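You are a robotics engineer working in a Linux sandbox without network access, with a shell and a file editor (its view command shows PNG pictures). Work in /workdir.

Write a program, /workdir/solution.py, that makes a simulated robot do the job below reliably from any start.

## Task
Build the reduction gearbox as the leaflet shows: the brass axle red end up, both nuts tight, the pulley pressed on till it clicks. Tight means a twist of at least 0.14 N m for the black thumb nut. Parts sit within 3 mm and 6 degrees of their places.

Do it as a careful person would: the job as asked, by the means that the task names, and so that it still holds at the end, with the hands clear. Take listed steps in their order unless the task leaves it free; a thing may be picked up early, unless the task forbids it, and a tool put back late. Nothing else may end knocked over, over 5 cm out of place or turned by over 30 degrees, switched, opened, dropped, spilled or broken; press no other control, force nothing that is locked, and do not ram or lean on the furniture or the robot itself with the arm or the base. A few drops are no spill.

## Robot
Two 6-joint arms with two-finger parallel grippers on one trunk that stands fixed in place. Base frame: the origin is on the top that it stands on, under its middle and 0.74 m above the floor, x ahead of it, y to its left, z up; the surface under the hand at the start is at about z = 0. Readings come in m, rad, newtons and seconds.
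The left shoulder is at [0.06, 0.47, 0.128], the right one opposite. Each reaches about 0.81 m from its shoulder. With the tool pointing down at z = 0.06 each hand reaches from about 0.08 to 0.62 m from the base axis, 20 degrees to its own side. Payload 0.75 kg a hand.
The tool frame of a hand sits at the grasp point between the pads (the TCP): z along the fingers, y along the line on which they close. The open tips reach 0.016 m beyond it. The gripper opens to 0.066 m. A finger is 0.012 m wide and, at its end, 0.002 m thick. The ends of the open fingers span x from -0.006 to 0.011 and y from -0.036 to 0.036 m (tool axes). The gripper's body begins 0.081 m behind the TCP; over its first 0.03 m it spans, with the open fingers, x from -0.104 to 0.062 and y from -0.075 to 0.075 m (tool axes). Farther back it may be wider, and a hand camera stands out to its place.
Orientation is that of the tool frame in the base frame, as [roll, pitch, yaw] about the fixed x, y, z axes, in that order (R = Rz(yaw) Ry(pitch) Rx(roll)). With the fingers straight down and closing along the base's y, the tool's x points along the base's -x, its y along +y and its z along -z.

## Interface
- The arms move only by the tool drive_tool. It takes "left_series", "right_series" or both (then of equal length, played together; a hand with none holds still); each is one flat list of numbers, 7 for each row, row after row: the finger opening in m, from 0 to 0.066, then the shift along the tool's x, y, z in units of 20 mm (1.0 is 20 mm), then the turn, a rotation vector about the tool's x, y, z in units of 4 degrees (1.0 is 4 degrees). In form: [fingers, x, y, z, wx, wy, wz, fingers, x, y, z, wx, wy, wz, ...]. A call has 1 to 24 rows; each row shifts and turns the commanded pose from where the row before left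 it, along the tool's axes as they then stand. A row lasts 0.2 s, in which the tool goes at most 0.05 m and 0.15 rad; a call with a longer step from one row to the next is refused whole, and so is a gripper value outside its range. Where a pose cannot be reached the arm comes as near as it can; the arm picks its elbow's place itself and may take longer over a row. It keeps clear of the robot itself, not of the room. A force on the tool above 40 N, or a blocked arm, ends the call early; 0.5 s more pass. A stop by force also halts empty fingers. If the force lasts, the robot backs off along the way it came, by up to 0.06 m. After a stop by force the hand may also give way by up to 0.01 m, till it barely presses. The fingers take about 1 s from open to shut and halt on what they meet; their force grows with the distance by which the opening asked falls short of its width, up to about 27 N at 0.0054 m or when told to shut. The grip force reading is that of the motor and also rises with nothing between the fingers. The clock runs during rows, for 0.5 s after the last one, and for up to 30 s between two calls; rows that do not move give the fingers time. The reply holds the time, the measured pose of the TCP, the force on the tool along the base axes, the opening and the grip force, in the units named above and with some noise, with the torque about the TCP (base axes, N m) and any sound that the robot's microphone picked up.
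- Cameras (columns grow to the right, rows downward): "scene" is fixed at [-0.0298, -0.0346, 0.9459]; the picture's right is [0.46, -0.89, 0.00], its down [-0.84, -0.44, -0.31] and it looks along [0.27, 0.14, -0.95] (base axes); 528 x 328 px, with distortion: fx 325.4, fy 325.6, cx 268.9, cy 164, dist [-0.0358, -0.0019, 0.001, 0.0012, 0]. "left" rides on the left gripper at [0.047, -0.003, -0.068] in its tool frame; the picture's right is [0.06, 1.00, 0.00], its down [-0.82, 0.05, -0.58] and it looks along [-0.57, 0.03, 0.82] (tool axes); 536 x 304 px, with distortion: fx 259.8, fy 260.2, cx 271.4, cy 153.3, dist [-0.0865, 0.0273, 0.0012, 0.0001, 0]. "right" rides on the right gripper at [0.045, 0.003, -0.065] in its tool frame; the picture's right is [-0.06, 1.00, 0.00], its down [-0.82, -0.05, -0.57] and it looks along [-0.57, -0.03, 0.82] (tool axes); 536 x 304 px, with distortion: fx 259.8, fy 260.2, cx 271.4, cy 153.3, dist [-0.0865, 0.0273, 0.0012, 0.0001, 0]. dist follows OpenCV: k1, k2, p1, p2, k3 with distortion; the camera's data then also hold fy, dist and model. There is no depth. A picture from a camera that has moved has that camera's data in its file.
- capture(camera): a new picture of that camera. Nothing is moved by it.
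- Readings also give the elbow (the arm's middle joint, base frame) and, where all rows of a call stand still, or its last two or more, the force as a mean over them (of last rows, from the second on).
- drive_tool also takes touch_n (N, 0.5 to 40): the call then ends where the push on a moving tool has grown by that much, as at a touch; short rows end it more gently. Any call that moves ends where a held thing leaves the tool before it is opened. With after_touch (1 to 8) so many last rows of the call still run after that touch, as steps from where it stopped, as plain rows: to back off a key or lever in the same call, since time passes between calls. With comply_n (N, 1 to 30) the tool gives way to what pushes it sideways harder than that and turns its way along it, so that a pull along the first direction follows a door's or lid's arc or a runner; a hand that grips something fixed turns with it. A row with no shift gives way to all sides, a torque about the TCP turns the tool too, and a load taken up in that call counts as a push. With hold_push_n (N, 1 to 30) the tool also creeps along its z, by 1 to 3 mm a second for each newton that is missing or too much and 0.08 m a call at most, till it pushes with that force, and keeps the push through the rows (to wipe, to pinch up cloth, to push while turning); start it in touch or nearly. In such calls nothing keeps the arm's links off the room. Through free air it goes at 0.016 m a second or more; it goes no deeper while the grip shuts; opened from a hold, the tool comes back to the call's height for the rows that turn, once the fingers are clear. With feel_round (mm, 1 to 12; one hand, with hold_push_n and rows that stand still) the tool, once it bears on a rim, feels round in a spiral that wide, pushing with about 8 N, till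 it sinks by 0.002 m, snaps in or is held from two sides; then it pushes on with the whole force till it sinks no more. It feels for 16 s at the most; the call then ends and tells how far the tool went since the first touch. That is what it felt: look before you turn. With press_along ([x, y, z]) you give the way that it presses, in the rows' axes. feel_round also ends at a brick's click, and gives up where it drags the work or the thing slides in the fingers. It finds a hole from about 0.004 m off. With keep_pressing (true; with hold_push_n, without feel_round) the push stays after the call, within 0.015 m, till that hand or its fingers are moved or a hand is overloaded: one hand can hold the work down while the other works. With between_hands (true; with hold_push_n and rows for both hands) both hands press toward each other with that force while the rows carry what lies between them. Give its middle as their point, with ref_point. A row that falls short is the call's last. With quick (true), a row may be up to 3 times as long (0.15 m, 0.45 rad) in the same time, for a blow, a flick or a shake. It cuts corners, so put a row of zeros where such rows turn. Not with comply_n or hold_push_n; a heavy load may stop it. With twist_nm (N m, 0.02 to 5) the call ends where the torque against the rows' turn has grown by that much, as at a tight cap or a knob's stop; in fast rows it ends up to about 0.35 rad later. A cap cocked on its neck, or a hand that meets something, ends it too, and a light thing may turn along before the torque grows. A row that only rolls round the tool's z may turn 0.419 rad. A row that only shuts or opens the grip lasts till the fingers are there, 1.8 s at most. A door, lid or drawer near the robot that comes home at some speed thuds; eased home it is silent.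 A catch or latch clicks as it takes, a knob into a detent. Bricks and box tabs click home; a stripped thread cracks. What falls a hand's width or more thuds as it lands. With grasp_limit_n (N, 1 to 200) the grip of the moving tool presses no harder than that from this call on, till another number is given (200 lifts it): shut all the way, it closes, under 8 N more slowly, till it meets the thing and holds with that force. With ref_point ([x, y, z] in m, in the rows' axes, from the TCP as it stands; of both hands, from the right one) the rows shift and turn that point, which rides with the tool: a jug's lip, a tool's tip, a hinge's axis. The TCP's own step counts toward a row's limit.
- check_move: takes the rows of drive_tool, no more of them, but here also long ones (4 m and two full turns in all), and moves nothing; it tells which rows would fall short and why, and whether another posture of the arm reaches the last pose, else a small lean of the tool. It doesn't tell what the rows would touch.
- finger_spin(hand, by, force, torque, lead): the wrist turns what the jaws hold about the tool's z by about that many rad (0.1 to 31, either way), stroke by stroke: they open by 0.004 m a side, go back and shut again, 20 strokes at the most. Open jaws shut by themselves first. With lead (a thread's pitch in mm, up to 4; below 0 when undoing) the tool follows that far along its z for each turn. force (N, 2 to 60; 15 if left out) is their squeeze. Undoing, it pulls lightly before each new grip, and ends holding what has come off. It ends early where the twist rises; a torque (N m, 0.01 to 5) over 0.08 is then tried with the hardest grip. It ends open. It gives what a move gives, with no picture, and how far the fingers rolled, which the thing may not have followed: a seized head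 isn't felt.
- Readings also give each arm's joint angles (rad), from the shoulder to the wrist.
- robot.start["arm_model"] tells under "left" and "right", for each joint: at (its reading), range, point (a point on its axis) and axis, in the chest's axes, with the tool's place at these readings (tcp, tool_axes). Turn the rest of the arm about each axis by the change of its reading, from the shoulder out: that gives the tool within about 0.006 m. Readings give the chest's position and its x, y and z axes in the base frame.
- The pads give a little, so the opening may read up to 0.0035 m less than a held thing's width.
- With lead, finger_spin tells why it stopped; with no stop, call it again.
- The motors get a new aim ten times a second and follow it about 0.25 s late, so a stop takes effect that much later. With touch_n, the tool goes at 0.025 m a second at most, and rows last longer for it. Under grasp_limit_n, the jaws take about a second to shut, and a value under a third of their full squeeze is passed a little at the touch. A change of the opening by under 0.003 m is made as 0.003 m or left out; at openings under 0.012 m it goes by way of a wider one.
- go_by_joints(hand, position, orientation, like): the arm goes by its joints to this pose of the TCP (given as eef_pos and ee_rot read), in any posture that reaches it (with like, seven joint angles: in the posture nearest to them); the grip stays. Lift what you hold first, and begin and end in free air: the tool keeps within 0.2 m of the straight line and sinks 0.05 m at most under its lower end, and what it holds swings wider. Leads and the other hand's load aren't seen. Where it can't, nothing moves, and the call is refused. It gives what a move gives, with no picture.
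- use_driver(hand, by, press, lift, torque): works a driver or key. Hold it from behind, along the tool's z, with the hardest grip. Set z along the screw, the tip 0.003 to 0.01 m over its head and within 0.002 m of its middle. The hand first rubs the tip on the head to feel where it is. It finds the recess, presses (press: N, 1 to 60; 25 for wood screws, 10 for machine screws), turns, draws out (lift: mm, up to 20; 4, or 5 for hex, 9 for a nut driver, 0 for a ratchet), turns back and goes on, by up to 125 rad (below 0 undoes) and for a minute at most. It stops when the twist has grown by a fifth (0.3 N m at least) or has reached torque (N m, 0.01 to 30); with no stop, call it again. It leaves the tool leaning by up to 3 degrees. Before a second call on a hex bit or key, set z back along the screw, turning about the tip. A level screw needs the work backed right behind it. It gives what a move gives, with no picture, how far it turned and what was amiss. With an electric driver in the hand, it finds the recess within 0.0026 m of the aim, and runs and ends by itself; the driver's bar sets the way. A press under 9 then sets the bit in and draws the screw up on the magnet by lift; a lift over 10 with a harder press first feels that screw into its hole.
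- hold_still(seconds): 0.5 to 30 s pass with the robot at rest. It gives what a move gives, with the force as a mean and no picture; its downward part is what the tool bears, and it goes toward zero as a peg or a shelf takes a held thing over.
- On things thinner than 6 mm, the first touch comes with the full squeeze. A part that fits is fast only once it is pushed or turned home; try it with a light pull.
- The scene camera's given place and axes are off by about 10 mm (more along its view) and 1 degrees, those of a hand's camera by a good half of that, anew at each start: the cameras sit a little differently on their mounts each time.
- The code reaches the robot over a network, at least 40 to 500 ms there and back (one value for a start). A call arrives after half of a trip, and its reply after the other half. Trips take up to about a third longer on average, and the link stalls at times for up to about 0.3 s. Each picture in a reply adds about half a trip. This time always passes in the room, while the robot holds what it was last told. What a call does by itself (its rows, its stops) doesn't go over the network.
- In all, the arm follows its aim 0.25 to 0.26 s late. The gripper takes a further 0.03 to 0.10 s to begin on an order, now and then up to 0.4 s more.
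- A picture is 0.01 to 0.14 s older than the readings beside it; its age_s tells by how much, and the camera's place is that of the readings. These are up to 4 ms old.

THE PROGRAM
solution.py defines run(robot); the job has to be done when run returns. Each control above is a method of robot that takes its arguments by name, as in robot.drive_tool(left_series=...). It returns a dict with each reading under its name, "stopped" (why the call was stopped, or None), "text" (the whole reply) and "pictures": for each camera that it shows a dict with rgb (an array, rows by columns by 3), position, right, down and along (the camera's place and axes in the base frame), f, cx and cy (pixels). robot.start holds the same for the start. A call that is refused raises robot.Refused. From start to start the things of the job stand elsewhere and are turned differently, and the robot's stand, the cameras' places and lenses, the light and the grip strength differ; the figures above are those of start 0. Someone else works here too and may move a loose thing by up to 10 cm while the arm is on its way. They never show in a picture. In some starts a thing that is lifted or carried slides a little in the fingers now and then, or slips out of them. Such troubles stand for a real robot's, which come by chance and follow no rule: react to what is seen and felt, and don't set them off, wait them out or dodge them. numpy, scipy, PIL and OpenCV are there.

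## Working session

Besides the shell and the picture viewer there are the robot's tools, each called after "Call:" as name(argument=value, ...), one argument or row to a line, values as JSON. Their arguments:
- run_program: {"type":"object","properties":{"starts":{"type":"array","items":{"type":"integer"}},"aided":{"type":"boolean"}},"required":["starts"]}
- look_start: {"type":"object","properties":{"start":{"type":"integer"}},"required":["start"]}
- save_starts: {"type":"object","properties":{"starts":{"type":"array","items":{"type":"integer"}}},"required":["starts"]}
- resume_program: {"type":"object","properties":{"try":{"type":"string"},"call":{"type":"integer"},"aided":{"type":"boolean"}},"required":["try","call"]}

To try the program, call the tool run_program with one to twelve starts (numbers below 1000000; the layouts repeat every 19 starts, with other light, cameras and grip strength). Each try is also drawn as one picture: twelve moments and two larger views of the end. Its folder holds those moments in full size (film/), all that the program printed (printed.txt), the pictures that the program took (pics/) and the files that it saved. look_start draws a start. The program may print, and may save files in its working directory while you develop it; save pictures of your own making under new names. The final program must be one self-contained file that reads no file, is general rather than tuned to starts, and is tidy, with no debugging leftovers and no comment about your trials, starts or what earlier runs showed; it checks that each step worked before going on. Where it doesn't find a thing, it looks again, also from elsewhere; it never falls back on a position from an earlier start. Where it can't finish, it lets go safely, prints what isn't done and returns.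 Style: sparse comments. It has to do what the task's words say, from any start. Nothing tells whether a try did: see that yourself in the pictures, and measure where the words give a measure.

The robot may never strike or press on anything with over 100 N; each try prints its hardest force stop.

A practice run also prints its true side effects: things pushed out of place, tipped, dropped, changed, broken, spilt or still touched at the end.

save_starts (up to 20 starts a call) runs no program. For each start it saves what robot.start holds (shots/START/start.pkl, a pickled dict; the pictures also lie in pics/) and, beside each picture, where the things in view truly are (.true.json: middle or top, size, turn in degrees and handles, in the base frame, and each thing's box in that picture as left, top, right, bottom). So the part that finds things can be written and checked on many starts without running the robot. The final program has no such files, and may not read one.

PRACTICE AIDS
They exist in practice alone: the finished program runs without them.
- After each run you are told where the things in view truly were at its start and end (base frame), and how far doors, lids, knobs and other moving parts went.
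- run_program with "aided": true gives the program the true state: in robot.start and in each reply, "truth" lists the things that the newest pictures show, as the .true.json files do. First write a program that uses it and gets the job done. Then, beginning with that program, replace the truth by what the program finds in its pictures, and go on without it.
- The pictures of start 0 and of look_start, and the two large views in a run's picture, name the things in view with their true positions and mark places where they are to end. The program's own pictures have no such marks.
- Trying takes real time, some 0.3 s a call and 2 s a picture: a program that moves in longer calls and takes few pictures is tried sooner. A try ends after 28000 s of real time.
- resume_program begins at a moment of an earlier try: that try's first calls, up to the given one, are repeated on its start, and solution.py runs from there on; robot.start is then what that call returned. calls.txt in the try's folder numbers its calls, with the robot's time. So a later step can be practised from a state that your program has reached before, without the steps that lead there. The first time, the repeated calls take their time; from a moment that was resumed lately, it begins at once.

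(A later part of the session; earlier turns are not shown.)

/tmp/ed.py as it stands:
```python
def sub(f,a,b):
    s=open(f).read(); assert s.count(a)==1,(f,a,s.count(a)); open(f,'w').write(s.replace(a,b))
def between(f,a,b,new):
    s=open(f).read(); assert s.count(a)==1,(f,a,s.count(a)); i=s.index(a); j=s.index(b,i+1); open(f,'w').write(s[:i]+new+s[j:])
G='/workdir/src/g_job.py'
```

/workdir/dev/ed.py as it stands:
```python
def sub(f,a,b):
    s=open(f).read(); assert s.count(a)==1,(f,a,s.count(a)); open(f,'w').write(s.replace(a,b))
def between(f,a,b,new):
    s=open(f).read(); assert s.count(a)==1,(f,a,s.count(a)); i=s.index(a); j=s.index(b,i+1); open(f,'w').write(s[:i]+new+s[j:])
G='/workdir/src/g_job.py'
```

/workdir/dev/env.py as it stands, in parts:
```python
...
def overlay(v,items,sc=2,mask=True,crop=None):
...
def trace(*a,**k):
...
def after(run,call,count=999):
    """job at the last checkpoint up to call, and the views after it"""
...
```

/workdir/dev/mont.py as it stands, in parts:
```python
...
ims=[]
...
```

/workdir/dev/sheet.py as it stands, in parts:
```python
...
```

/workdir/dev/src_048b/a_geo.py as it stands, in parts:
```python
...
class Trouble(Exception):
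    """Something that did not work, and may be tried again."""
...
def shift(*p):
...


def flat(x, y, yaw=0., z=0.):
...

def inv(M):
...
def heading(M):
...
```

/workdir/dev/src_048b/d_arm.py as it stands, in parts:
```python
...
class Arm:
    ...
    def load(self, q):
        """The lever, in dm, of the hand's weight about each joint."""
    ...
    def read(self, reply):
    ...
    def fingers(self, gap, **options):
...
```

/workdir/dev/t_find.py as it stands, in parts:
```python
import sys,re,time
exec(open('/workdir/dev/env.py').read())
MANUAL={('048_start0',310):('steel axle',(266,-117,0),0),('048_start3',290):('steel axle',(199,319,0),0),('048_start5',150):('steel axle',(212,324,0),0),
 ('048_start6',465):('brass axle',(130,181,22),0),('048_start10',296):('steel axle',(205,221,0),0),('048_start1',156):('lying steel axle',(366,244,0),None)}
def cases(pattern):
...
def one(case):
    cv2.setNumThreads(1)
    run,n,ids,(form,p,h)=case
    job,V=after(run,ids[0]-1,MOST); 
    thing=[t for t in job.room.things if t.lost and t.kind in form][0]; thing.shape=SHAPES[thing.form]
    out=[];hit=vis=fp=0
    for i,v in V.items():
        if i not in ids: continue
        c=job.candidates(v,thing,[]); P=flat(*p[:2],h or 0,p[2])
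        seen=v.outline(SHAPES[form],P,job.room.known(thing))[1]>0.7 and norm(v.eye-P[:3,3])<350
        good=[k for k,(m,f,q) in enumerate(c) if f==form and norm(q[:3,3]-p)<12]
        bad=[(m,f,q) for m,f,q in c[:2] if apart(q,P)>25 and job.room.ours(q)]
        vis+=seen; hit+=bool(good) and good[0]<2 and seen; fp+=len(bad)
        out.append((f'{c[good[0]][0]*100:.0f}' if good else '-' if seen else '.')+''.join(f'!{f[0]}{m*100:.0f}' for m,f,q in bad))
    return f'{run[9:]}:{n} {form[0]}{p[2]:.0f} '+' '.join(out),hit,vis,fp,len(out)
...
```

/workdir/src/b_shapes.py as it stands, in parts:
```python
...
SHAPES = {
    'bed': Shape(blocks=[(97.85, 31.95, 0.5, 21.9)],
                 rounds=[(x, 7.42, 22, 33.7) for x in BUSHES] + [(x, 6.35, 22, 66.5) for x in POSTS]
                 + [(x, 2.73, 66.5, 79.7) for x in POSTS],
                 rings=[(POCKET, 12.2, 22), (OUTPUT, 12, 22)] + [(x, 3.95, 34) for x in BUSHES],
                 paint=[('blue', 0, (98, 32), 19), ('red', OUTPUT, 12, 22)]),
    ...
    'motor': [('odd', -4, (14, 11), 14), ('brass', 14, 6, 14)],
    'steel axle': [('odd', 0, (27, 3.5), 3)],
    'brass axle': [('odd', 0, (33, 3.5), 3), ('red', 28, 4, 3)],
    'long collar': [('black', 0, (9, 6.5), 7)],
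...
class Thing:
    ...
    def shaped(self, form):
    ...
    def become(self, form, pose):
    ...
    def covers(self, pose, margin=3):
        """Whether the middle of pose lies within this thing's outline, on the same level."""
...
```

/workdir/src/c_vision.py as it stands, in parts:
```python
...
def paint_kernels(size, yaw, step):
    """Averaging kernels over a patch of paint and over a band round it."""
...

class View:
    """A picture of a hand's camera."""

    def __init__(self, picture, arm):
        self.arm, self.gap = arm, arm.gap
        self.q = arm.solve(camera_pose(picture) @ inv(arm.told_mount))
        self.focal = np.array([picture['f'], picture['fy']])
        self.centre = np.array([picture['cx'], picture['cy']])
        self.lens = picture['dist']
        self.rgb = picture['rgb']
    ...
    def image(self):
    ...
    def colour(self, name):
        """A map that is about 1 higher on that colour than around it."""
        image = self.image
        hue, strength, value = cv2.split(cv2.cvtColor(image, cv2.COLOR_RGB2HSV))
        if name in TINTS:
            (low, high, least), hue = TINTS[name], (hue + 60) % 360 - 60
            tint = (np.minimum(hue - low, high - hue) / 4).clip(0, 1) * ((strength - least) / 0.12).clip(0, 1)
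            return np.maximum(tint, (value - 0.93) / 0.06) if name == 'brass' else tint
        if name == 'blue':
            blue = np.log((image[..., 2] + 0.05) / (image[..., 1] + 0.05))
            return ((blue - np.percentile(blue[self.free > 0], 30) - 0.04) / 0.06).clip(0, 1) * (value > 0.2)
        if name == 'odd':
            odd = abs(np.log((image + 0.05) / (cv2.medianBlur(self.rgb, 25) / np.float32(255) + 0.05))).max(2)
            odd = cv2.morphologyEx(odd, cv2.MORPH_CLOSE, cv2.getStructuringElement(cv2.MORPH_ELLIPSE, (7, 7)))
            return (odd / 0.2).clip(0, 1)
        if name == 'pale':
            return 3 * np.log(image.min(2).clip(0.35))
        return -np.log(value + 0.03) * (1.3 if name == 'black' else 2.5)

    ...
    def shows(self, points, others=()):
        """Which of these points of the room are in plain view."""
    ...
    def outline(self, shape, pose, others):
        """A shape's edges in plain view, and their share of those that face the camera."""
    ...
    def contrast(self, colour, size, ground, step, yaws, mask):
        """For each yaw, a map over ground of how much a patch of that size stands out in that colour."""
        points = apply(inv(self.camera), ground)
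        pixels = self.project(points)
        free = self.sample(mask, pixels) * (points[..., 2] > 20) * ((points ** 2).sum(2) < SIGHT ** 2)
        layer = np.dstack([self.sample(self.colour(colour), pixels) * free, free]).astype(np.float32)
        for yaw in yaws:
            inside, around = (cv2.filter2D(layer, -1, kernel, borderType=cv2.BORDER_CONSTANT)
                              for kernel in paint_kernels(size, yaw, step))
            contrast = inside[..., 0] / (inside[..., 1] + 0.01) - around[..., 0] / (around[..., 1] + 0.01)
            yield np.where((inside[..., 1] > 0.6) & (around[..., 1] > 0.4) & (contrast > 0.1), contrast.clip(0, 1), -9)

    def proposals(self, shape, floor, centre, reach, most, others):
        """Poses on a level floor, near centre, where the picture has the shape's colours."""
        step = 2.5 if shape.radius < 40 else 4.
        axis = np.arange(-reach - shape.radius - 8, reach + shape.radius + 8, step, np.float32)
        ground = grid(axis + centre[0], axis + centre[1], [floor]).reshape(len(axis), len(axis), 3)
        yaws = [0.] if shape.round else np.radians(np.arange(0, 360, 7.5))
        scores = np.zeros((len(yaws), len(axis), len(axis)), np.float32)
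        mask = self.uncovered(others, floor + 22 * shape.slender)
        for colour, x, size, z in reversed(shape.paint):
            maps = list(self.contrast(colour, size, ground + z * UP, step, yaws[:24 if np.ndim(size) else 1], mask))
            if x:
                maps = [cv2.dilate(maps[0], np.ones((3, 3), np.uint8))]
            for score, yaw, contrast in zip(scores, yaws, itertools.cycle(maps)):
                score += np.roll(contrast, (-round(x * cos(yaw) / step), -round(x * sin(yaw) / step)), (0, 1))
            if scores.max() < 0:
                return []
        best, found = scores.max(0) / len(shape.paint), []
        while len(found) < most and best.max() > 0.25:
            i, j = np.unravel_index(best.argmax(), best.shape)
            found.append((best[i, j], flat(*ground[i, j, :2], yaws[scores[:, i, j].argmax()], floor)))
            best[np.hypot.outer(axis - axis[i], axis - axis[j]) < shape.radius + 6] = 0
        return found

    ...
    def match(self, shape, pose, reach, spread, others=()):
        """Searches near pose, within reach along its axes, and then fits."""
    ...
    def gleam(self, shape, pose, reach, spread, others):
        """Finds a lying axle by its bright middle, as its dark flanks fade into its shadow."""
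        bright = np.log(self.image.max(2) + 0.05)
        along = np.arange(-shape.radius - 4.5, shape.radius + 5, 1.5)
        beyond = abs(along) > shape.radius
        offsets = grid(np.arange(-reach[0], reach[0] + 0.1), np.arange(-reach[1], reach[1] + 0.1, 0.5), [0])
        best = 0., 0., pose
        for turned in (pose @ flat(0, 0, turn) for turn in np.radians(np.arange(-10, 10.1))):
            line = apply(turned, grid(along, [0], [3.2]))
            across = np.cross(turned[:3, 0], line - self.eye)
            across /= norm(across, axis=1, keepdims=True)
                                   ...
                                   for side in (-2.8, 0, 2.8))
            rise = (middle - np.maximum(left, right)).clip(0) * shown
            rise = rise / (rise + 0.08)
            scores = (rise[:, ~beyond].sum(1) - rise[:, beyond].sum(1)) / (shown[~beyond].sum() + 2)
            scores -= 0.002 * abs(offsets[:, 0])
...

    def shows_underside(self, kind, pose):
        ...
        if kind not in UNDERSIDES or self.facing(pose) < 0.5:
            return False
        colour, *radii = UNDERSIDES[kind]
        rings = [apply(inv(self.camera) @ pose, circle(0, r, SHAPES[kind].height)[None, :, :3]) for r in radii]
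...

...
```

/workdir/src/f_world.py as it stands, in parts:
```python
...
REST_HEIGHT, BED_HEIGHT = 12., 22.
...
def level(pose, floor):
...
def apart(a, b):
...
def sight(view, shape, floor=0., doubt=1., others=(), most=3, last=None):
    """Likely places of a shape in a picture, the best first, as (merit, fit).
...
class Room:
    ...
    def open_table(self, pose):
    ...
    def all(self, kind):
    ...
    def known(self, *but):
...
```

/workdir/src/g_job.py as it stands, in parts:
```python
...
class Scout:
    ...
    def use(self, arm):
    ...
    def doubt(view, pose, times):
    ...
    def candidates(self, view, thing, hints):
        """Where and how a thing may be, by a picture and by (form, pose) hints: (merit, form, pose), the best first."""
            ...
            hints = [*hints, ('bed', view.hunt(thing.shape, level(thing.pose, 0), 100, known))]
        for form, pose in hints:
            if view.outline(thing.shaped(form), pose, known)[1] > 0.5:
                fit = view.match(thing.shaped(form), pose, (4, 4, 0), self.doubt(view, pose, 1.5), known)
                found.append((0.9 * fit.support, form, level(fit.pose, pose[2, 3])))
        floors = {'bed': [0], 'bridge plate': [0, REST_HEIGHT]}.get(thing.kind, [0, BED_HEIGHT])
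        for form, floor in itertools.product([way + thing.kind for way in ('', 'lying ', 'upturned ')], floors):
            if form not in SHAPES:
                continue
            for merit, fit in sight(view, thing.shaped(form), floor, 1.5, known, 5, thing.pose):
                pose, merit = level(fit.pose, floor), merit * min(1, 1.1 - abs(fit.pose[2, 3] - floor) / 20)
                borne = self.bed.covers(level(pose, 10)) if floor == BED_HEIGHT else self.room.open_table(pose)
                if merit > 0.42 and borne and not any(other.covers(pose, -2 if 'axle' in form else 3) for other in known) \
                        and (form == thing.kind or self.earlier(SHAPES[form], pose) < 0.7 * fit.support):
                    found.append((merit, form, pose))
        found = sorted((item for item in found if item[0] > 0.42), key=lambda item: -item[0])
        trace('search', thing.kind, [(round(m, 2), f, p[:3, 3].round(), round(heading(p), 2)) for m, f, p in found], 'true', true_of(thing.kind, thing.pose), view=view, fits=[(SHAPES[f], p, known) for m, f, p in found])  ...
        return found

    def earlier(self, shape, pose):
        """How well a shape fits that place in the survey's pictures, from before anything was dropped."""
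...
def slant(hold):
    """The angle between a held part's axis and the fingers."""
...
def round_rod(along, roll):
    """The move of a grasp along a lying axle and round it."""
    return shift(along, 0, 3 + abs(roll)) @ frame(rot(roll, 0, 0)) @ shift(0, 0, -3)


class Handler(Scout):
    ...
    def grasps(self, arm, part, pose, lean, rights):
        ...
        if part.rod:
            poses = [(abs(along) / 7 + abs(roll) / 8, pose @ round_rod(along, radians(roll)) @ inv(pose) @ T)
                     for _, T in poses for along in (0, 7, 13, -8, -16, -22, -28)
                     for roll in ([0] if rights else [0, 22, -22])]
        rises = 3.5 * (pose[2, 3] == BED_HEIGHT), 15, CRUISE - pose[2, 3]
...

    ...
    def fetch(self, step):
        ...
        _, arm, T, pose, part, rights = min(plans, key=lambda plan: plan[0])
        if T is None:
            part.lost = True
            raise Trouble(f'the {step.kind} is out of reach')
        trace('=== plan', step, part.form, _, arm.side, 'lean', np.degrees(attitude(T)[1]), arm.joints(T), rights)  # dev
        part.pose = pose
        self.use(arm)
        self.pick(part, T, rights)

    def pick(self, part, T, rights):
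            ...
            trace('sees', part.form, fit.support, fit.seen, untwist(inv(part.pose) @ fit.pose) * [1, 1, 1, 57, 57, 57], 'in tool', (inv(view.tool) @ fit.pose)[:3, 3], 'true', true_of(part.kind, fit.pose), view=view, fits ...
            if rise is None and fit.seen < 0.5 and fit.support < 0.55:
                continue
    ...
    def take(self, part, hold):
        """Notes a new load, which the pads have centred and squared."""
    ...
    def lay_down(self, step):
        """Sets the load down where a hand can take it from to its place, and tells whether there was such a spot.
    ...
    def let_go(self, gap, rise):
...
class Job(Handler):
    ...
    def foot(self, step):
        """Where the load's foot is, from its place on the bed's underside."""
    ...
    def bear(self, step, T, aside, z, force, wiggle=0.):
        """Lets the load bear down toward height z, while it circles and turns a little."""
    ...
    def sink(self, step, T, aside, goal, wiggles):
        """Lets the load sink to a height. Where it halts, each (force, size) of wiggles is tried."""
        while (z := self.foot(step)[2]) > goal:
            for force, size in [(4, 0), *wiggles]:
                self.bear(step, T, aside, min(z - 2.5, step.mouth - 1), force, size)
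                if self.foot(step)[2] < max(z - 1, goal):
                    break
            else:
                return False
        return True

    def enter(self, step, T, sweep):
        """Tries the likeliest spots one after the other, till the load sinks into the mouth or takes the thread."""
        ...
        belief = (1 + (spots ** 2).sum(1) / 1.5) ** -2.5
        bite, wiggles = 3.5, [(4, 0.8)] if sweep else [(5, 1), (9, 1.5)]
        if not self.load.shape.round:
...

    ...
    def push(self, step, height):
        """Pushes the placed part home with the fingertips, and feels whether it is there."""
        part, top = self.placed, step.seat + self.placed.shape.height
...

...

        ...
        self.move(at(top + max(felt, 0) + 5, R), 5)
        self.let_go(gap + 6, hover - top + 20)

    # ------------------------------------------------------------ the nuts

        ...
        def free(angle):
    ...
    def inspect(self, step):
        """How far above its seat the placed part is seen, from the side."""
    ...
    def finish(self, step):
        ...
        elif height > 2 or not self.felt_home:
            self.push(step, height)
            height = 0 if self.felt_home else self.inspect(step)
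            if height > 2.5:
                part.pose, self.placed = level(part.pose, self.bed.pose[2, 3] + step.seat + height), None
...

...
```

```bash
cd /workdir && awk -F'[][]' '$2>=152 && $2<=420' runs/049_start0/trace.txt | sed 's/np.float64//g; s/array//g; s/true None//' | cut -c1-200 | grep -v hover | grep -vE 'axle \[\] $' | head -70
```

```text
[152] DROP steel axle bed [175.6 -49.  114.1] ['heard: thud']
[158] search steel axle [((0.51), 'steel axle', ([268., -71.,  22.]), -1.77)] 
[173] search steel axle [((0.42), 'steel axle', ([228., 288.,   4.]), -1.57)] 
[183] search steel axle [((0.51), 'steel axle', ([227., 282.,   4.]), -1.57)] 
[189] search steel axle [((0.58), 'steel axle', ([229., 281.,   4.]), -1.57)] 
[212] search steel axle [((0.47), 'steel axle', ([238., -85.,  22.]), -1.77)] 
[214] search steel axle [((0.47), 'steel axle', ([268., -74.,  22.]), -1.77)] 
[230] search steel axle [((0.55), 'steel axle', ([232., 289.,   4.]), -1.57)] 
[232] search steel axle [((0.47), 'steel axle', ([262., -33.,   0.]), -1.77)] 
[242] search steel axle [((0.52), 'steel axle', ([267., -71.,  22.]), -1.77)] 
[246] search steel axle [((0.46), 'steel axle', ([271., -78.,  22.]), -1.77)] 
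[250] search steel axle [((0.46), 'steel axle', ([248., -57.,  22.]), -1.77)] 
[252] search steel axle [((0.46), 'steel axle', ([259., -38.,   0.]), -1.77)] 
[265] search steel axle [((0.45), 'steel axle', ([226., 285.,   4.]), -1.57)] 
[279] search steel axle [((0.52), 'steel axle', ([228., 280.,   4.]), -1.57)] 
[291] search steel axle [((0.45), 'steel axle', ([237., -40.,  22.]), -1.77)] 
[293] search steel axle [((0.44), 'steel axle', ([272., -66.,  22.]), -1.77)] 
[297] search steel axle [((0.45), 'steel axle', ([274., -62.,  22.]), -1.77)] 
[297] === plan Step(kind='steel axle', x=-25.0, seat=22, low=22, mouth=34) steel axle 0.79 left lean 16.00 [-0.6 -0.4  2.6 -0.1  0.7  0.6] False
[300] sees steel axle 0.64 0.74 [-0.8 -2.  -0.1  0.1  0.1 -0. ] in tool [ 14.7  -3.7 127.4] 
[302] settled 0 [-0.1 -0.3 -0.8] [ 1.  -0.1 -0.9]
[303] sees steel axle 0.68 0.74 [ 0.3 -0.2 -0.1 -0.2 -0.1  0.1] in tool [23.1 -0.8 78.7] 
[304] settled 0 [ 0.1  0.3 -0. ] [ 0.5 -1.1 -0.5]
[305] sees steel axle 0.79 0.74 [-0.3 -0.2  0.1 -0.1 -0.1  0.1] in tool [14.4 -1.2 48.9] 
[306] settled 0 [-0.2 -0.3 -0.3] [ 0.1 -0.8 -0.1]
[307] sees steel axle 0.77 0.74 [-0.   0.1 -0.  -0.1 -0.   0.1] in tool [13.8 -0.9 43.9] 
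[308] shut 4.70 27.30 [ 0.5 -0.6 -0.4]
[310] held 4.70 0.79 0.80 moved [-1.  -0.2  0. ] up [-14.2   0.1] est [229.8 322.6  38.1] 
[310] === deliver 0.16 22 [-1.3  0.7  1.1 -0.   1.1  0.3]
[314] held 4.70 0.86 0.79 moved [-0.3  0.1  0.3] up [-14.2  -0.1] est [220.2 -74.8 100.3] 
[314] bed 0.82 0.77 [-0.4  0.4  0.8  0.  -0.2 -0. ] at [195.3 -76.6   0.8] 
[316] held 4.70 0.87 0.79 moved [-0.1 -0.   0.3] up [-14.5  -0.1] est [219.5 -76.1  50.3] 
[316] bed 0.79 0.79 [-0.1  0.1 -0.3 -0.  -0.  -0. ] at [195.5 -76.7   0.5] 
[318] held 4.70 0.87 0.79 moved [-0.1  0.   0.2] up [-14.6  -0.1] est [222.  -78.6  42.8] 
[318] bed 0.77 0.75 [ 0.1  0.  -0.1 -0.  -0.   0. ] at [195.4 -76.7   0.4] 
[322]   bear 4 0 to 33 [ 0.9 -0.7 32.4] [-1.1  0.5  2.8] 
[323]   bear 4 0 to 29.87 [ 1.4 -1.  25.8] [-1.5  1.1  0.5] 
[324]   bear 4 0 to 23.31 [ 1.6 -1.3 22.4] [-1.3  2.1  3.7] 
[325]   bear 4 0.00 to 20.36 [ 1.7 -1.3 22.4] [-1.9  5.3  7.3] 
[332] bed 0.83 0.91 [ 0.3 -0.3  0.3  0.1 -0.2  0. ] at [195.1 -76.4   0.3] 
[332] inspect steel axle 0.82 0.77 [ 0. -0.  0.] or 0.83 [ 0.  -0.2  0.6] 
[332] STEP DONE steel axle
[332] === plan Step(kind='steel axle', x=7.4, seat=22, low=22, mouth=34) steel axle 2.18 right lean 8.00 [ 1.1  0.4  1.6  0.1  1.1 -1. ] False
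[337] sees steel axle 0.00 0.00 [0. 0. 0. 0. 0. 0.] in tool [  8.4   1.  106.7] 
[339] settled 0 [1.4 0.9 1.8] [-0.8  0.4  0.5]
[340] sees steel axle 0.61 0.14 [ 6.   4.2 -0.4  0.1 -0.1  0. ] in tool [19.7  3.6 81.9] 
[341] settled 0 [-0.5 -0.6  0.4] [-1.9 -2.6 -1.1]
[342] sees steel axle 0.00 0.00 [0. 0. 0. 0. 0. 0.] in tool [ 6.8  0.3 50. ] 
[342] TROUBLE the steel axle is not where it was 
[350] search steel axle [((0.73), 'steel axle', ([238., -51.,  22.]), -1.77), ((0.43), 'steel axle', ([270., -74.,  22.]), -1.77)] 
[352] search steel axle [((0.51), 'steel axle', ([255., -38.,   0.]), -1.77), ((0.44), 'steel axle', ([269., -71.,  22.]), -1.77)] 
[358] search steel axle [((0.43), 'steel axle', ([271., -73.,  22.]), -1.77)] 
[360] search steel axle [((0.54), 'steel axle', ([274., -71.,  22.]), -1.77)] 
[362] search steel axle [((0.42), 'steel axle', ([243., -84.,  22.]), -1.77), ((0.42), 'steel axle', ([273., -79.,  22.]), -1.77)] 
[366] search steel axle [((0.8), 'steel axle', ([230., 277.,   4.]), -1.57), ((0.45), 'steel axle', ([260., -88.,  22.]), -1.77)] 
[382] search steel axle [((0.43), 'steel axle', ([270., -67.,  22.]), -1.77)] 
[386] search steel axle [((0.45), 'steel axle', ([277., -62.,  22.]), -1.77)] 
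[389] search steel axle [((0.43), 'steel axle', ([295., -63.,   0.]), -1.77)] 
[420] search steel axle [((0.63), 'steel axle', ([234., 276.,   4.]), -1.58)] 
```

```bash
cd /workdir && cat > /tmp/crops.py <<'EOF'
import sys
exec(open('/workdir/dev/env.py').read())
run,call,count=sys.argv[1],int(sys.argv[2]),int(sys.argv[3]); P=np.array([float(x) for x in sys.argv[4].split(',')]); w=int(sys.argv[5]) if len(sys.argv)>5 else 130
job,V=after(run,call,count); ims=[]
for i,v in V.items():
    if not v.shows(P[None]).all() or norm(v.eye-P)>360: continue
    im=overlay(v,[],3,False,(P,w)); cv2.putText(im,str(i),(5,20),0,0.7,(255,0,0),2); ims.append(im)
ims=ims[:10]
while len(ims)%5: ims.append(np.zeros_like(ims[0]))
cv2.imwrite('/tmp/m.png',np.vstack([np.hstack(ims[k:k+5]) for k in range(0,len(ims),5)])[...,::-1])
EOF
python3 /tmp/crops.py 049_start0 156 40 147,-68,25
```

```text
(no output)
```

View /tmp/m.png

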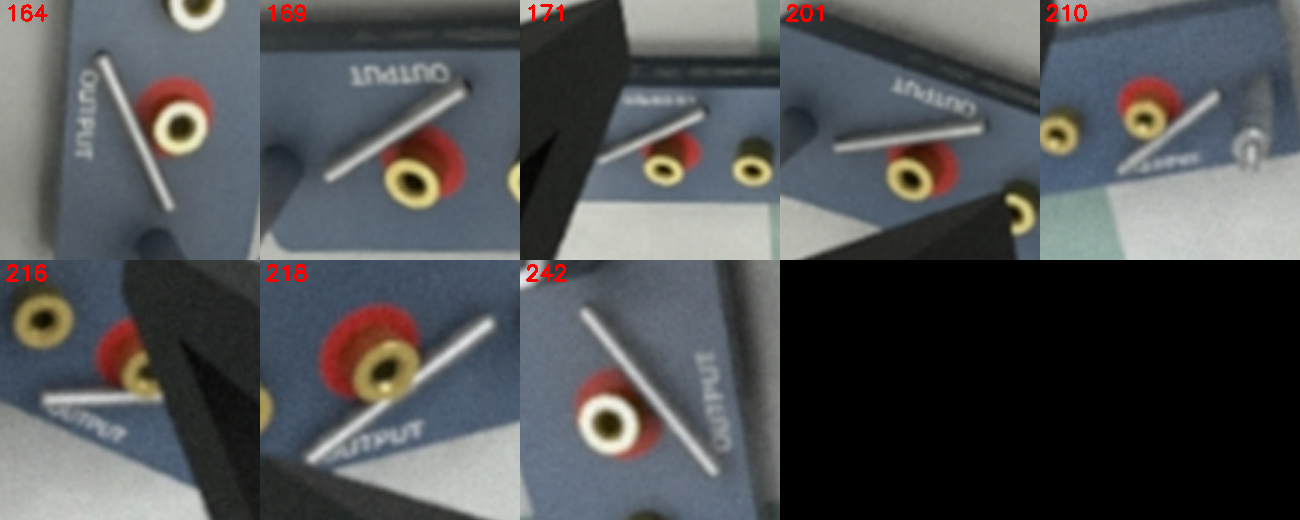

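```bash
cd /workdir && cat > /tmp/t5.py <<'EOF'
import sys
exec(open('/workdir/dev/env.py').read())
run,call,count=sys.argv[1],int(sys.argv[2]),int(sys.argv[3]); p=np.array([float(x) for x in sys.argv[4].split(',')]); form=sys.argv[5]
job,V=after(run,call,count); S=SHAPES[form]
thing=[t for t in job.room.things if t.lost and t.kind in form][0]; known=job.room.known(thing); P=shift(*p)
for i,v in V.items():
    if not v.shows(p[None]+[0,0,3]).all() or norm(v.eye-p)>360: continue
    pr=v.proposals(S,p[2],v.eye+200*v.camera[:3,2],300,40,known)
    r=[(k,round(float(c),2),round(apart(q,P)),round(np.degrees(heading(q)))) for k,(c,q) in enumerate(pr) if apart(q,P)<30]
    print(i,r)
    for m,f in sight(v,S,p[2],1.5,known,40):
        if apart(f.pose,P)<20: 
            pose=level(f.pose,p[2])
            print('    ',round(m,2),round(f.support,2),round(f.seen,2),f.pose[:3,3].round(),round(np.degrees(heading(f.pose))),'earlier',round(job.earlier(S,pose),2),'covers',[o.kind for o in known if o.covers(pose,-2)],job.bed.covers(level(pose,10)))
EOF
python3 /tmp/t5.py 049_start0 156 40 147,-68,22 'lying steel axle'
```

```text
164 [(1, 0.59, 24, 0), (9, 0.43, 26, 30), (27, 0.28, 12, 82)]
     0.59 0.74 0.61 [132. -79.  22.] 37 earlier 0.14 covers [] True
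     0.1 0.15 0.67 [155. -66.  22.] 87 earlier 0.16 covers [] True
     0.1 0.11 1.0 [137. -51.  22.] -4 earlier 0.33 covers [] True
169 [(5, 0.58, 28, 0), (13, 0.43, 23, 30), (32, 0.32, 12, 90)]
     0.59 0.73 0.67 [135. -77.  22.] 36 earlier 0.14 covers [] True
     0.11 0.16 0.61 [161. -62.  22.] 80 earlier 0.16 covers [] True
171 [(26, 0.32, 21, 82)]
     0.17 0.23 1.0 [160. -58.  22.] 92 earlier 0.18 covers [] True
201 [(11, 0.45, 29, 0), (16, 0.41, 5, 30)]
     0.62 0.79 1.0 [145. -72.  22.] 33 earlier 0.14 covers [] True
210 [(5, 0.5, 19, 7), (17, 0.35, 16, 172)]
     0.31 0.37 1.0 [153. -55.  22.] 1 earlier 0.37 covers [] True
     0.14 0.18 0.61 [139. -80.  22.] 179 earlier 0.14 covers [] True
216 [(8, 0.46, 18, 0)]
     0.27 0.33 1.0 [147. -54.  22.] -1 earlier 0.37 covers [] True
218 [(15, 0.41, 17, 165), (22, 0.34, 16, 0)]
     0.28 0.38 0.67 [154. -55.  22.] -1 earlier 0.37 covers [] True
     0.16 0.21 0.58 [140. -78.  22.] 170 earlier 0.14 covers [] True
242 [(4, 0.52, 25, 0), (12, 0.4, 16, 165)]
     0.14 0.18 0.5 [136. -81.  22.] 175 earlier 0.14 covers [] True
```

```bash
cd /workdir && python3 - <<'EOF'
exec(open('dev/ed.py').read())
V='src/c_vision.py'
sub(V,"""        if name == 'pale':
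""","""        if name == 'gleam':
            return np.log(value + 0.05)
        if name == 'pale':
""")
sub(V,"""        for yaw in yaws:
            inside, around =""","""        for yaw in yaws:
            if colour == 'gleam':
                left, right = (cv2.warpAffine(layer, np.c_[np.eye(2), side / step * np.array([cos(yaw), -sin(yaw)])],
                                              free.shape) for side in (-3, 3))
                rise = gleaming(left[..., 0], layer[..., 0], right[..., 0]) * left[..., 1] * right[..., 1] * free
                yield cv2.filter2D(rise, -1, paint_kernels(size, yaw, step)[0])
                continue
            inside, around =""")
sub(V,"""class View:
""","""def gleaming(left, middle, right):
    \"\"\"From 0 to 1, how clearly the middle is brighter than both sides.\"\"\"
    rise = (middle - np.maximum(left, right)).clip(0)
    return rise / (rise + 0.08)


class View:
""")
sub(V,"""            rise = (middle - np.maximum(left, right)).clip(0) * shown
            rise = rise / (rise + 0.08)
""","""            rise = gleaming(left, middle, right) * shown
""")
sub(V,"bright = np.log(self.image.max(2) + 0.05)","bright = self.colour('gleam')")
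sub(V,"step = 2.5 if shape.radius < 40 else 4.","step = 1.25 if shape.slender else 2.5 if shape.radius < 40 else 4.")
sub('src/b_shapes.py',"[('odd', 0, (27, 3.5), 3)]","[('gleam', 0, (27, 0.8), 3)]")
sub('src/b_shapes.py',"[('odd', 0, (33, 3.5), 3),","[('gleam', 0, (33, 0.8), 3),")
sub('dev/t_find.py',"MANUAL={","MANUAL={('049_start0',152):('lying steel axle',(145,-72,22),0.58),")
sub('dev/t_find.py',"    thing=[t for t in job.room.things if t.lost and t.kind in form][0]; thing.shape=SHAPES[thing.form]","    thing=[t for t in job.room.things if t.lost and t.kind in form][0]; thing.shape=SHAPES[thing.form]\n    for s in [t.shape for t in job.room.things]+list(SHAPES.values()): s.slender=getattr(s,'slender',False)")
EOF
python3 /tmp/t5.py 049_start0 156 40 147,-68,22 'lying steel axle'
```

```text
164 [(1, 0.72, 2, 30)]
     0.82 0.82 1.0 [145. -70.  22.] 33 earlier 0.12 covers [] True
169 [(0, 0.72, 3, 30), (3, 0.35, 30, 30)]
     0.81 0.81 1.0 [146. -70.  22.] 33 earlier 0.13 covers [] True
171 [(1, 0.57, 2, 30)]
     0.69 0.76 0.83 [145. -72.  22.] 33 earlier 0.14 covers [] True
201 [(0, 0.66, 3, 30)]
     0.75 0.78 0.92 [145. -72.  22.] 33 earlier 0.14 covers [] True
210 [(1, 0.5, 4, 30), (2, 0.31, 29, 30)]
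     0.59 0.69 0.81 [148. -67.  22.] 33 earlier 0.12 covers [] True
216 [(0, 0.42, 14, 30)]
     0.43 0.55 0.72 [151. -63.  22.] 32 earlier 0.1 covers [] True
218 [(0, 0.58, 4, 30), (2, 0.28, 30, 30)]
     0.7 0.77 0.72 [146. -67.  22.] 32 earlier 0.1 covers [] True
242 [(0, 0.76, 1, 30)]
     0.81 0.81 1.0 [148. -68.  22.] 32 earlier 0.13 covers [] True
```

```bash
cd /workdir && awk -F'[][]' '$2>=599 && $2<=735' runs/049_start9/trace.txt | sed 's/np.float64//g; s/array//g; s/true None//' | cut -c1-200 | grep -v hover | grep -vE 'axle \[\] $' | head -70; python3 dev/mont.py /tmp/m.png 0.6 3 0 runs/049_start5/v0397.jpg runs/049_start5/v0399.jpg runs/049_start9/v064[0-6].jpg
```

```text
[599] DROP brass axle rack [211.3 326.   76.6] 
[606] search brass axle [((0.43), 'brass axle', ([212., 282.,   0.]), 0.63)] 
[613] search brass axle [((0.76), 'lying brass axle', ([145., 323.,   0.]), -3.07), ((0.52), 'brass axle', ([150., 327.,   0.]), 0.63)] 
[617] search brass axle [((0.79), 'lying brass axle', ([145., 324.,   0.]), -3.07)] 
[637] === plan Step(kind='brass axle', x=42.2, seat=22, low=22, mouth=34) lying brass axle 7.82 left lean 0.00 [-1.2 -0.   2.5  0.2  1.  -1.4] False
[641] sees lying brass axle 0.78 1.00 [-0.5 -0.5  0.   0.   0.   0. ] in tool [ -3.   -0.1 140. ] 
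[643] settled 0 [ 0.9  0.7 -0.8] [-0.5  1.5  0.9]
[644] sees lying brass axle 0.63 0.59 [0.  0.5 0.  0.  0.  0. ] in tool [-1.  -8.  31.5] 
[645] settled 0 [-1.5 -1.1 -0.7] [-0.1  0.   0. ]
[646] sees lying brass axle 0.66 1.00 [0. 0. 0. 0. 0. 0.] in tool [-3.2 -2.  21.6] 
[647] settled 0 [-0.9 -2.3  3.2] [-2.7  0.9 19. ]
[647] TROUBLE the left hand does not get to its place 
[670] === plan Step(kind='brass axle', x=42.2, seat=22, low=22, mouth=34) lying brass axle 7.86 left lean 0.00 [-1.2 -0.   2.5  0.2  1.   1.7] False
[675] sees lying brass axle 0.81 0.98 [-1. -0.  0.  0.  0.  1.] in tool [  5.3   3.9 137.4] 
[677] settled 0 [-0.3  1.4 -0. ] [-0.5  0.6  0. ]
[678] sees lying brass axle 0.78 0.50 [0. 1. 0. 0. 0. 0.] in tool [ 5.  10.2 31.8] 
[679] settled 0 [0.2 1.4 0.2] [ 0.   0.1 -0.1]
[680] sees lying brass axle 0.76 0.93 [-0.  -0.5  0.   0.   0.  -1. ] in tool [ 4.2  4.3 21.9] 
[681] settled 0 [ 1.  -1.3  3.1] [-1.8  0.2 16.6]
[681] TROUBLE the left hand does not get to its place 
[713] === plan Step(kind='brass axle', x=42.2, seat=22, low=22, mouth=34) lying brass axle 7.06 left lean -32.00 [-0.6  0.   2.5 -0.3  1.1 -0.5] False
[717] sees lying brass axle 0.71 1.00 [0.5 0.5 0.  0.  0.  0. ] in tool [ -3.2  -0.6 152. ] 
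[719] settled 0 [-1.6  0.9 -0.3] [ 0.2 -0.1 -0.6]
[720] sees lying brass axle 0.72 1.00 [0. 0. 0. 0. 0. 1.] in tool [-13.8  -1.3  29.5] 
[721] settled 0 [-0.8 -0.6 -0.8] [-1.  -0.6  0.4]
[722] sees lying brass axle 0.73 1.00 [ 0.  0.  0.  0.  0. -1.] in tool [-6.8  0.5 20.2] 
[723] settled 0 [-0.4  0.7  0.5] [1.4 0.9 5.8]
[724] sees lying brass axle 0.70 1.00 [ 0.   0.5  0.   0.   0.  -2. ] in tool [-4.5 -1.2 17. ] 
[725] shut 4.80 28.60 [-0.6 -0.2  2.8]
[727] held 4.80 0.51 0.43 moved [0.9 0.9 0.6] up [30.4  0.1] est [145.5 324.3  33.8] 
[727] === lay down lying brass axle 2.87 [293.8 215.   16.8]
[730] held 4.80 0.77 0.59 moved [ 0. -1. -0.] up [30.4  0.1] est [292.1 209.6  14.9] 
[731] set down [292.  208.6   0.6] [ 0.3 -0.9 -0.7]
[735] === plan Step(kind='brass axle', x=42.2, seat=22, low=22, mouth=34) lying brass axle 2.53 left lean 35.00 [-1.2  0.4  1.8  0.5  1.3 -2.5] True
```

View /tmp/m.png

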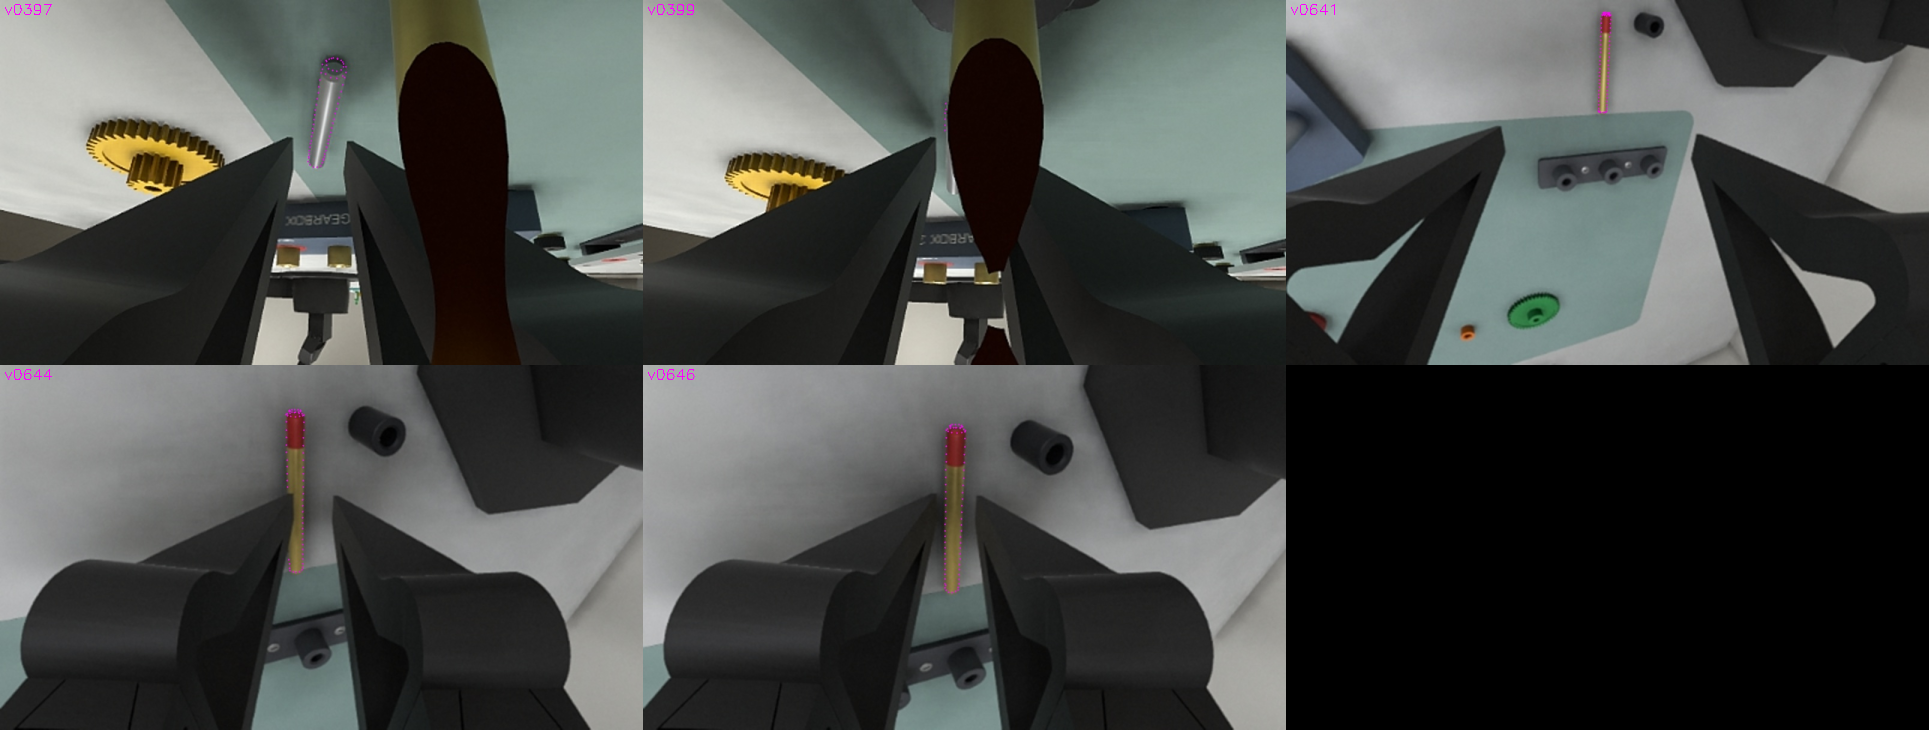

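```bash
cd /workdir && python3 - <<'EOF'
exec(open('dev/ed.py').read())
sub(G,"shift(along, 0, 3 + abs(roll))","shift(along, 0, 3 + 5 * abs(roll))")
sub(G,"[0, 22, -22]","[0, 18, -18]")
sub(G,"abs(along) / 7 + abs(roll) / 8","abs(along) / 7 + abs(roll) / 5")
sub(G,"if rise is None and fit.seen < 0.5 and fit.support < 0.55:","if (rise is None or part.rod) and fit.seen < 0.5 and fit.support < 0.55:")
between(G,"        for form, pose in hints:\n","        found = sorted((item for item","""        for form, pose in hints:
            if view.outline(thing.shaped(form), pose, known)[1] > 0.5:
                fit = view.match(thing.shaped(form), pose, (4, 4, 0), self.doubt(view, pose, 1.5), known)
                found.append((0.9 * fit.support, form, level(fit.pose, pose[2, 3])))
        floors = {'bed': [0], 'bridge plate': [0, REST_HEIGHT]}.get(thing.kind, [0, BED_HEIGHT])
        for form, floor in itertools.product([way + thing.kind for way in ('', 'lying ', 'upturned ')], floors):
            if form not in SHAPES:
                continue
            for merit, fit in sight(view, thing.shaped(form), floor, 1.5, known, 5, thing.pose):
                pose, merit = level(fit.pose, floor), merit * min(1, 1.1 - abs(fit.pose[2, 3] - floor) / 20)
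                borne = self.bed.covers(level(pose, 10)) if floor == BED_HEIGHT else self.room.open_table(pose)
                if merit > 0.42 and borne and (form == thing.kind or self.earlier(SHAPES[form], pose) < 0.7 * fit.support):
                    found.append((merit, form, pose))
        found = [(merit, form, pose) for merit, form, pose in found if apart(pose, thing.home) < 8 or not any(
            other.covers(pose, -2 if 'axle' in form and form != thing.kind else 0 if 'axle' in form else 3) for other in known)]
""")
EOF
grep -n "def between" -A6 dev/ed.py; grep -n "def candidates" -A28 src/g_job.py
```

```text
3:def between(f,a,b,new):
4-    s=open(f).read(); assert s.count(a)==1,(f,a,s.count(a)); i=s.index(a); j=s.index(b,i+1); open(f,'w').write(s[:i]+new+s[j:])
5-G='/workdir/src/g_job.py'
229:    def candidates(self, view, thing, hints):
230-        """Where and how a thing may be, by a picture and by (form, pose) hints: (merit, form, pose), the best first."""
231-        known, found = self.room.known(thing), []
232-        if thing is self.bed:
233-            hints = [*hints, ('bed', view.hunt(thing.shape, level(thing.pose, 0), 100, known))]
234-        for form, pose in hints:
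235-            if view.outline(thing.shaped(form), pose, known)[1] > 0.5:
236-                fit = view.match(thing.shaped(form), pose, (4, 4, 0), self.doubt(view, pose, 1.5), known)
237-                found.append((0.9 * fit.support, form, level(fit.pose, pose[2, 3])))
238-        floors = {'bed': [0], 'bridge plate': [0, REST_HEIGHT]}.get(thing.kind, [0, BED_HEIGHT])
239-        for form, floor in itertools.product([way + thing.kind for way in ('', 'lying ', 'upturned ')], floors):
240-            if form not in SHAPES:
241-                continue
242-            for merit, fit in sight(view, thing.shaped(form), floor, 1.5, known, 5, thing.pose):
243-                pose, merit = level(fit.pose, floor), merit * min(1, 1.1 - abs(fit.pose[2, 3] - floor) / 20)
244-                borne = self.bed.covers(level(pose, 10)) if floor == BED_HEIGHT else self.room.open_table(pose)
245-                if merit > 0.42 and borne and (form == thing.kind or self.earlier(SHAPES[form], pose) < 0.7 * fit.support):
246-                    found.append((merit, form, pose))
247-        found = [(merit, form, pose) for merit, form, pose in found if apart(pose, thing.home) < 8 or not any(
248-            other.covers(pose, -2 if 'axle' in form and form != thing.kind else 0 if 'axle' in form else 3) for other in known)]
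249-        found = sorted((item for item in found if item[0] > 0.42), key=lambda item: -item[0])
250-        trace('search', thing.kind, [(round(m, 2), f, p[:3, 3].round(), round(heading(p), 2)) for m, f, p in found], 'true', true_of(thing.kind, thing.pose), view=view, fits=[(SHAPES[f], p, known) for m, f, p in found])  # dev
251-        return found
252-
253-    def earlier(self, shape, pose):
254-        """How well a shape fits that place in the survey's pictures, from before anything was dropped."""
255-        views = sorted((view for view in self.views if view.outline(shape, pose, ())[1] > 0.8),
256-                       key=lambda view: norm(view.eye - pose[:3, 3]))
257-        return np.median([view.match(shape, pose, (3, 3, 0), self.doubt(view, pose, 1.5)).support
```

```bash
cd /workdir && python3 - <<'EOF'
exec(open('dev/ed.py').read())
between(G,"                if merit > 0.42 and borne and (form","        trace('search'","""                if merit > 0.42 and borne and \\
                        (form == thing.kind or self.earlier(SHAPES[form], pose) < 0.7 * fit.support):
                    found.append((merit, form, pose))

        def vacant(pose):
            margin = -1 if 'axle' in thing.kind else 3
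            return apart(pose, thing.home) < 8 or not any(other.covers(pose, margin) for other in known)

        found = sorted((item for item in found if item[0] > 0.42 and vacant(item[2])), key=lambda item: -item[0])
""")
between(G,'        """Lets the load sink to a height.','            else:\n                return False','''        """Lets the load sink to a height. Where it halts, each (force, size) of wiggles is tried.

        An axle sinks freely or not at all; under force it would only creep up in the fingers.
        """
        least, wiggles = (2, [(5, 1), (6, 1.5)]) if self.load.shape.slender else (1, wiggles)
        while (z := self.foot(step)[2]) > goal:
            for force, size in [(4, 0), *wiggles]:
                self.bear(step, T, aside, min(z - 2.5, step.mouth - 1), force, size)
                if self.foot(step)[2] < max(z - least, goal):
                    break
''')
sub(G,"bite, wiggles = 3.5, [(4, 0.8)]","bite, wiggles = 3.5 + 1.5 * self.load.shape.slender, [(4, 0.8)]")
sub(G,'''"""Pushes the placed part home with the fingertips, and feels whether it is there."""''','''"""Pushes the placed part home with the fingertips, and tells how far above its seat it is felt."""''')
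sub(G,"""        if T is None:
            return
        self.use(arm)
        R, hover""","""        if T is None:
            return 0
        self.use(arm)
        R, hover""")
sub(G,"""        self.let_go(gap + 6, hover - top + 20)
""","""        self.let_go(gap + 6, hover - top + 20)
        return felt
""")
sub(G,"""            self.push(step, height)
            height = 0 if self.felt_home else self.inspect(step)
""","""            felt = self.push(step, height)
            height = 0 if self.felt_home else np.median([height, felt, self.inspect(step)])
""")
sub(G,"""        if T is None:
            raise Trouble(f'the place of the {step.kind} is out of reach')
""","""        if T is None:
            if not stands and abs(slant(self.taken)) > radians(42):
                part.become('lying ' + part.kind, part.pose)
                self.take(part, self.taken @ inv(part.shape.rest))
            if self.lay_down(step):
                return
            raise Trouble(f'the place of the {step.kind} is out of reach')
""")
EOF
time python3 dev/t_find.py '04[89]_*'
```

```text
0:149 l0 . 80 . .!s44 77!s49 81 83!s43
0:310 s0 -!s49 67!s50 . 70!s50 60 . . . .!s43!s42 67 70 . . .
1:156 l0 . . . . 70 55 53!s52 .!s51 . . .!l49 . 67 69
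10:158 l0 . 79!s47 82 83
10:296 s0 81 68 - . 76 . . .!s49 81!l52 - 82 78 . .
16:313 l0 46!s43 81 82!l53
16:347 l22 76 74!s46 76 78 79
3:290 s0 63 . . .!l47 72 79 - - - 70 .!l49 . . .
5:150 s0 78 . - - - .!l73 80!l43 73 -!s59 74 .!l58 . . .
6:249 l22 . 83 83!l69 83
6:310 l22 77 81 81 79!l73
6:370 l0 . 65 73!s56 75!s47
6:465 b22 77 . - . - . . . . 76 - 80 . .
9:848 l0 61!b72 81 83
0:152 l22 .!s51 . . 82 . 81 69 . . . . . . .
1:229 l0 74!s67 81 81
1:263 l0 .!s63 .!s60 67!s43 . 69!s52 80 82
1:334 s22 . .!s43 . . .
10:151 l0 .!s48!s45 . 82 . 48!l55 .!l45 70 50!s51 .!l62!l44 47!s48 53 66!s53 . 79
10:342 l22 83!s43 55 83 73
10:397 s0 -!s44 . . 78!s44 42 67!s50 -!s47!s43
10:443 s22 68 -!s49 59 68
10:510 l0 83!b62 83 84
16:243 l22 . 78 .!s46!s42 . . . .!s43 .!s46 . . 45!s52!s47 83 81 79
16:441 s0 . -!s51 . . . . -!s49 - - - . - . .
16:583 s22 63 - - 68
16:684 b22 68 75 - -
16:712 l22 79 72!b65 74!b55 74!b63
3:285 s0 .!s44 . . - . 84 85
3:366 l22 70!l61 84 53 61
3:443 l0 . .!s59!s58 . -!s49 . . .!s47!s45 - -!s51
3:517 s22 77!s52 - - 63
3:582 l0 79!b43 82 83
5:153 l0 76 80 79!l47
5:297 s22 .!s47!s42 .!s46 . .!s50!s50 65 - 86 80!s73 73 77!s48
5:347 s0 81!s47 77 -
5:377 l0 66 69 76!s49
6:177 l22 78 82 81!l69
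6:334 l0 77 82!s47 81
6:434 l0 59!b42 75 77
9:229 l0 . . . 46 64 - 48 . . . . . . 50!l45
9:564 l0 77 81!b66 80!b62
9:599 l0 .!b43 . 72 79
hit/vis/fp/views [182 217  90 363] cases without hit 4 of 63
real	6m36.067s
user	12m37.244s
sys	0m7.512s
```

```bash
cd /workdir && cat > /tmp/t6.py <<'EOF'
import sys
sys.argv=['x']
exec(open('/workdir/dev/t_find.py').read().split("MOST=14")[0])
C={(c[0][2:3]+'_'+c[0][9:],c[1]):c for c in cases('04[89]_*')}
rows=[]
for key in [('9_16',441),('9_3',443),('9_9',229)]:
    run,n,ids,(form,p,h)=C[key]; print(key,form,p,h)
    job,V=after(run,ids[0]-1,40); ims=[]
    P=np.array(p,float)+[0,0,3 if 'lying' in form else 25]
    for i,v in V.items():
        if i in ids and v.shows(P[None]).all() and norm(v.eye-P)<330:
            im=overlay(v,[],3,False,(P,100)); cv2.putText(im,str(i),(5,20),0,0.7,(255,0,0),2); ims.append(im)
    rows.append(np.hstack((ims+[np.zeros_like(ims[0])]*7)[:7]))
ims=[]
for key in [('8_5',150),('8_6',249),('8_6',310),('9_6',177),('9_5',297),('8_9',848),('9_3',366)]:
    run,n,ids,(form,p,h)=C[key]
    job,V=after(run,ids[0]-1,14)
    thing=[t for t in job.room.things if t.lost and t.kind in form][0]; thing.shape=SHAPES[thing.form]; P=flat(*p[:2],h or 0,p[2])
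    for i,v in V.items():
        if i not in ids: continue
        for m,f,q in job.candidates(v,thing,[])[:2]:
            if m>0.6 and apart(q,P)>25:
                im=overlay(v,[(SHAPES[f],q,[])],2,False,(q[:3,3]+[0,0,3],100)); cv2.putText(im,f'{run[9:]}:{i} {f[0]}{m*100:.0f} z{q[2,3]:.0f}',(2,14),0,0.5,(255,255,0),1); ims.append(im)
rows.append(np.hstack((ims+[np.zeros_like(ims[0])]*7)[:7]))
cv2.imwrite('/tmp/m.png',np.vstack(rows)[...,::-1])
EOF
python3 /tmp/t6.py
```

```text
('9_16', 441) steel axle (245.0, 76.0, 0.0) 2.2
('9_3', 443) lying steel axle (210.0, -90.0, 0.0) 0.69
('9_9', 229) lying steel axle (93.0, 30.0, 0.0) 2.41
```

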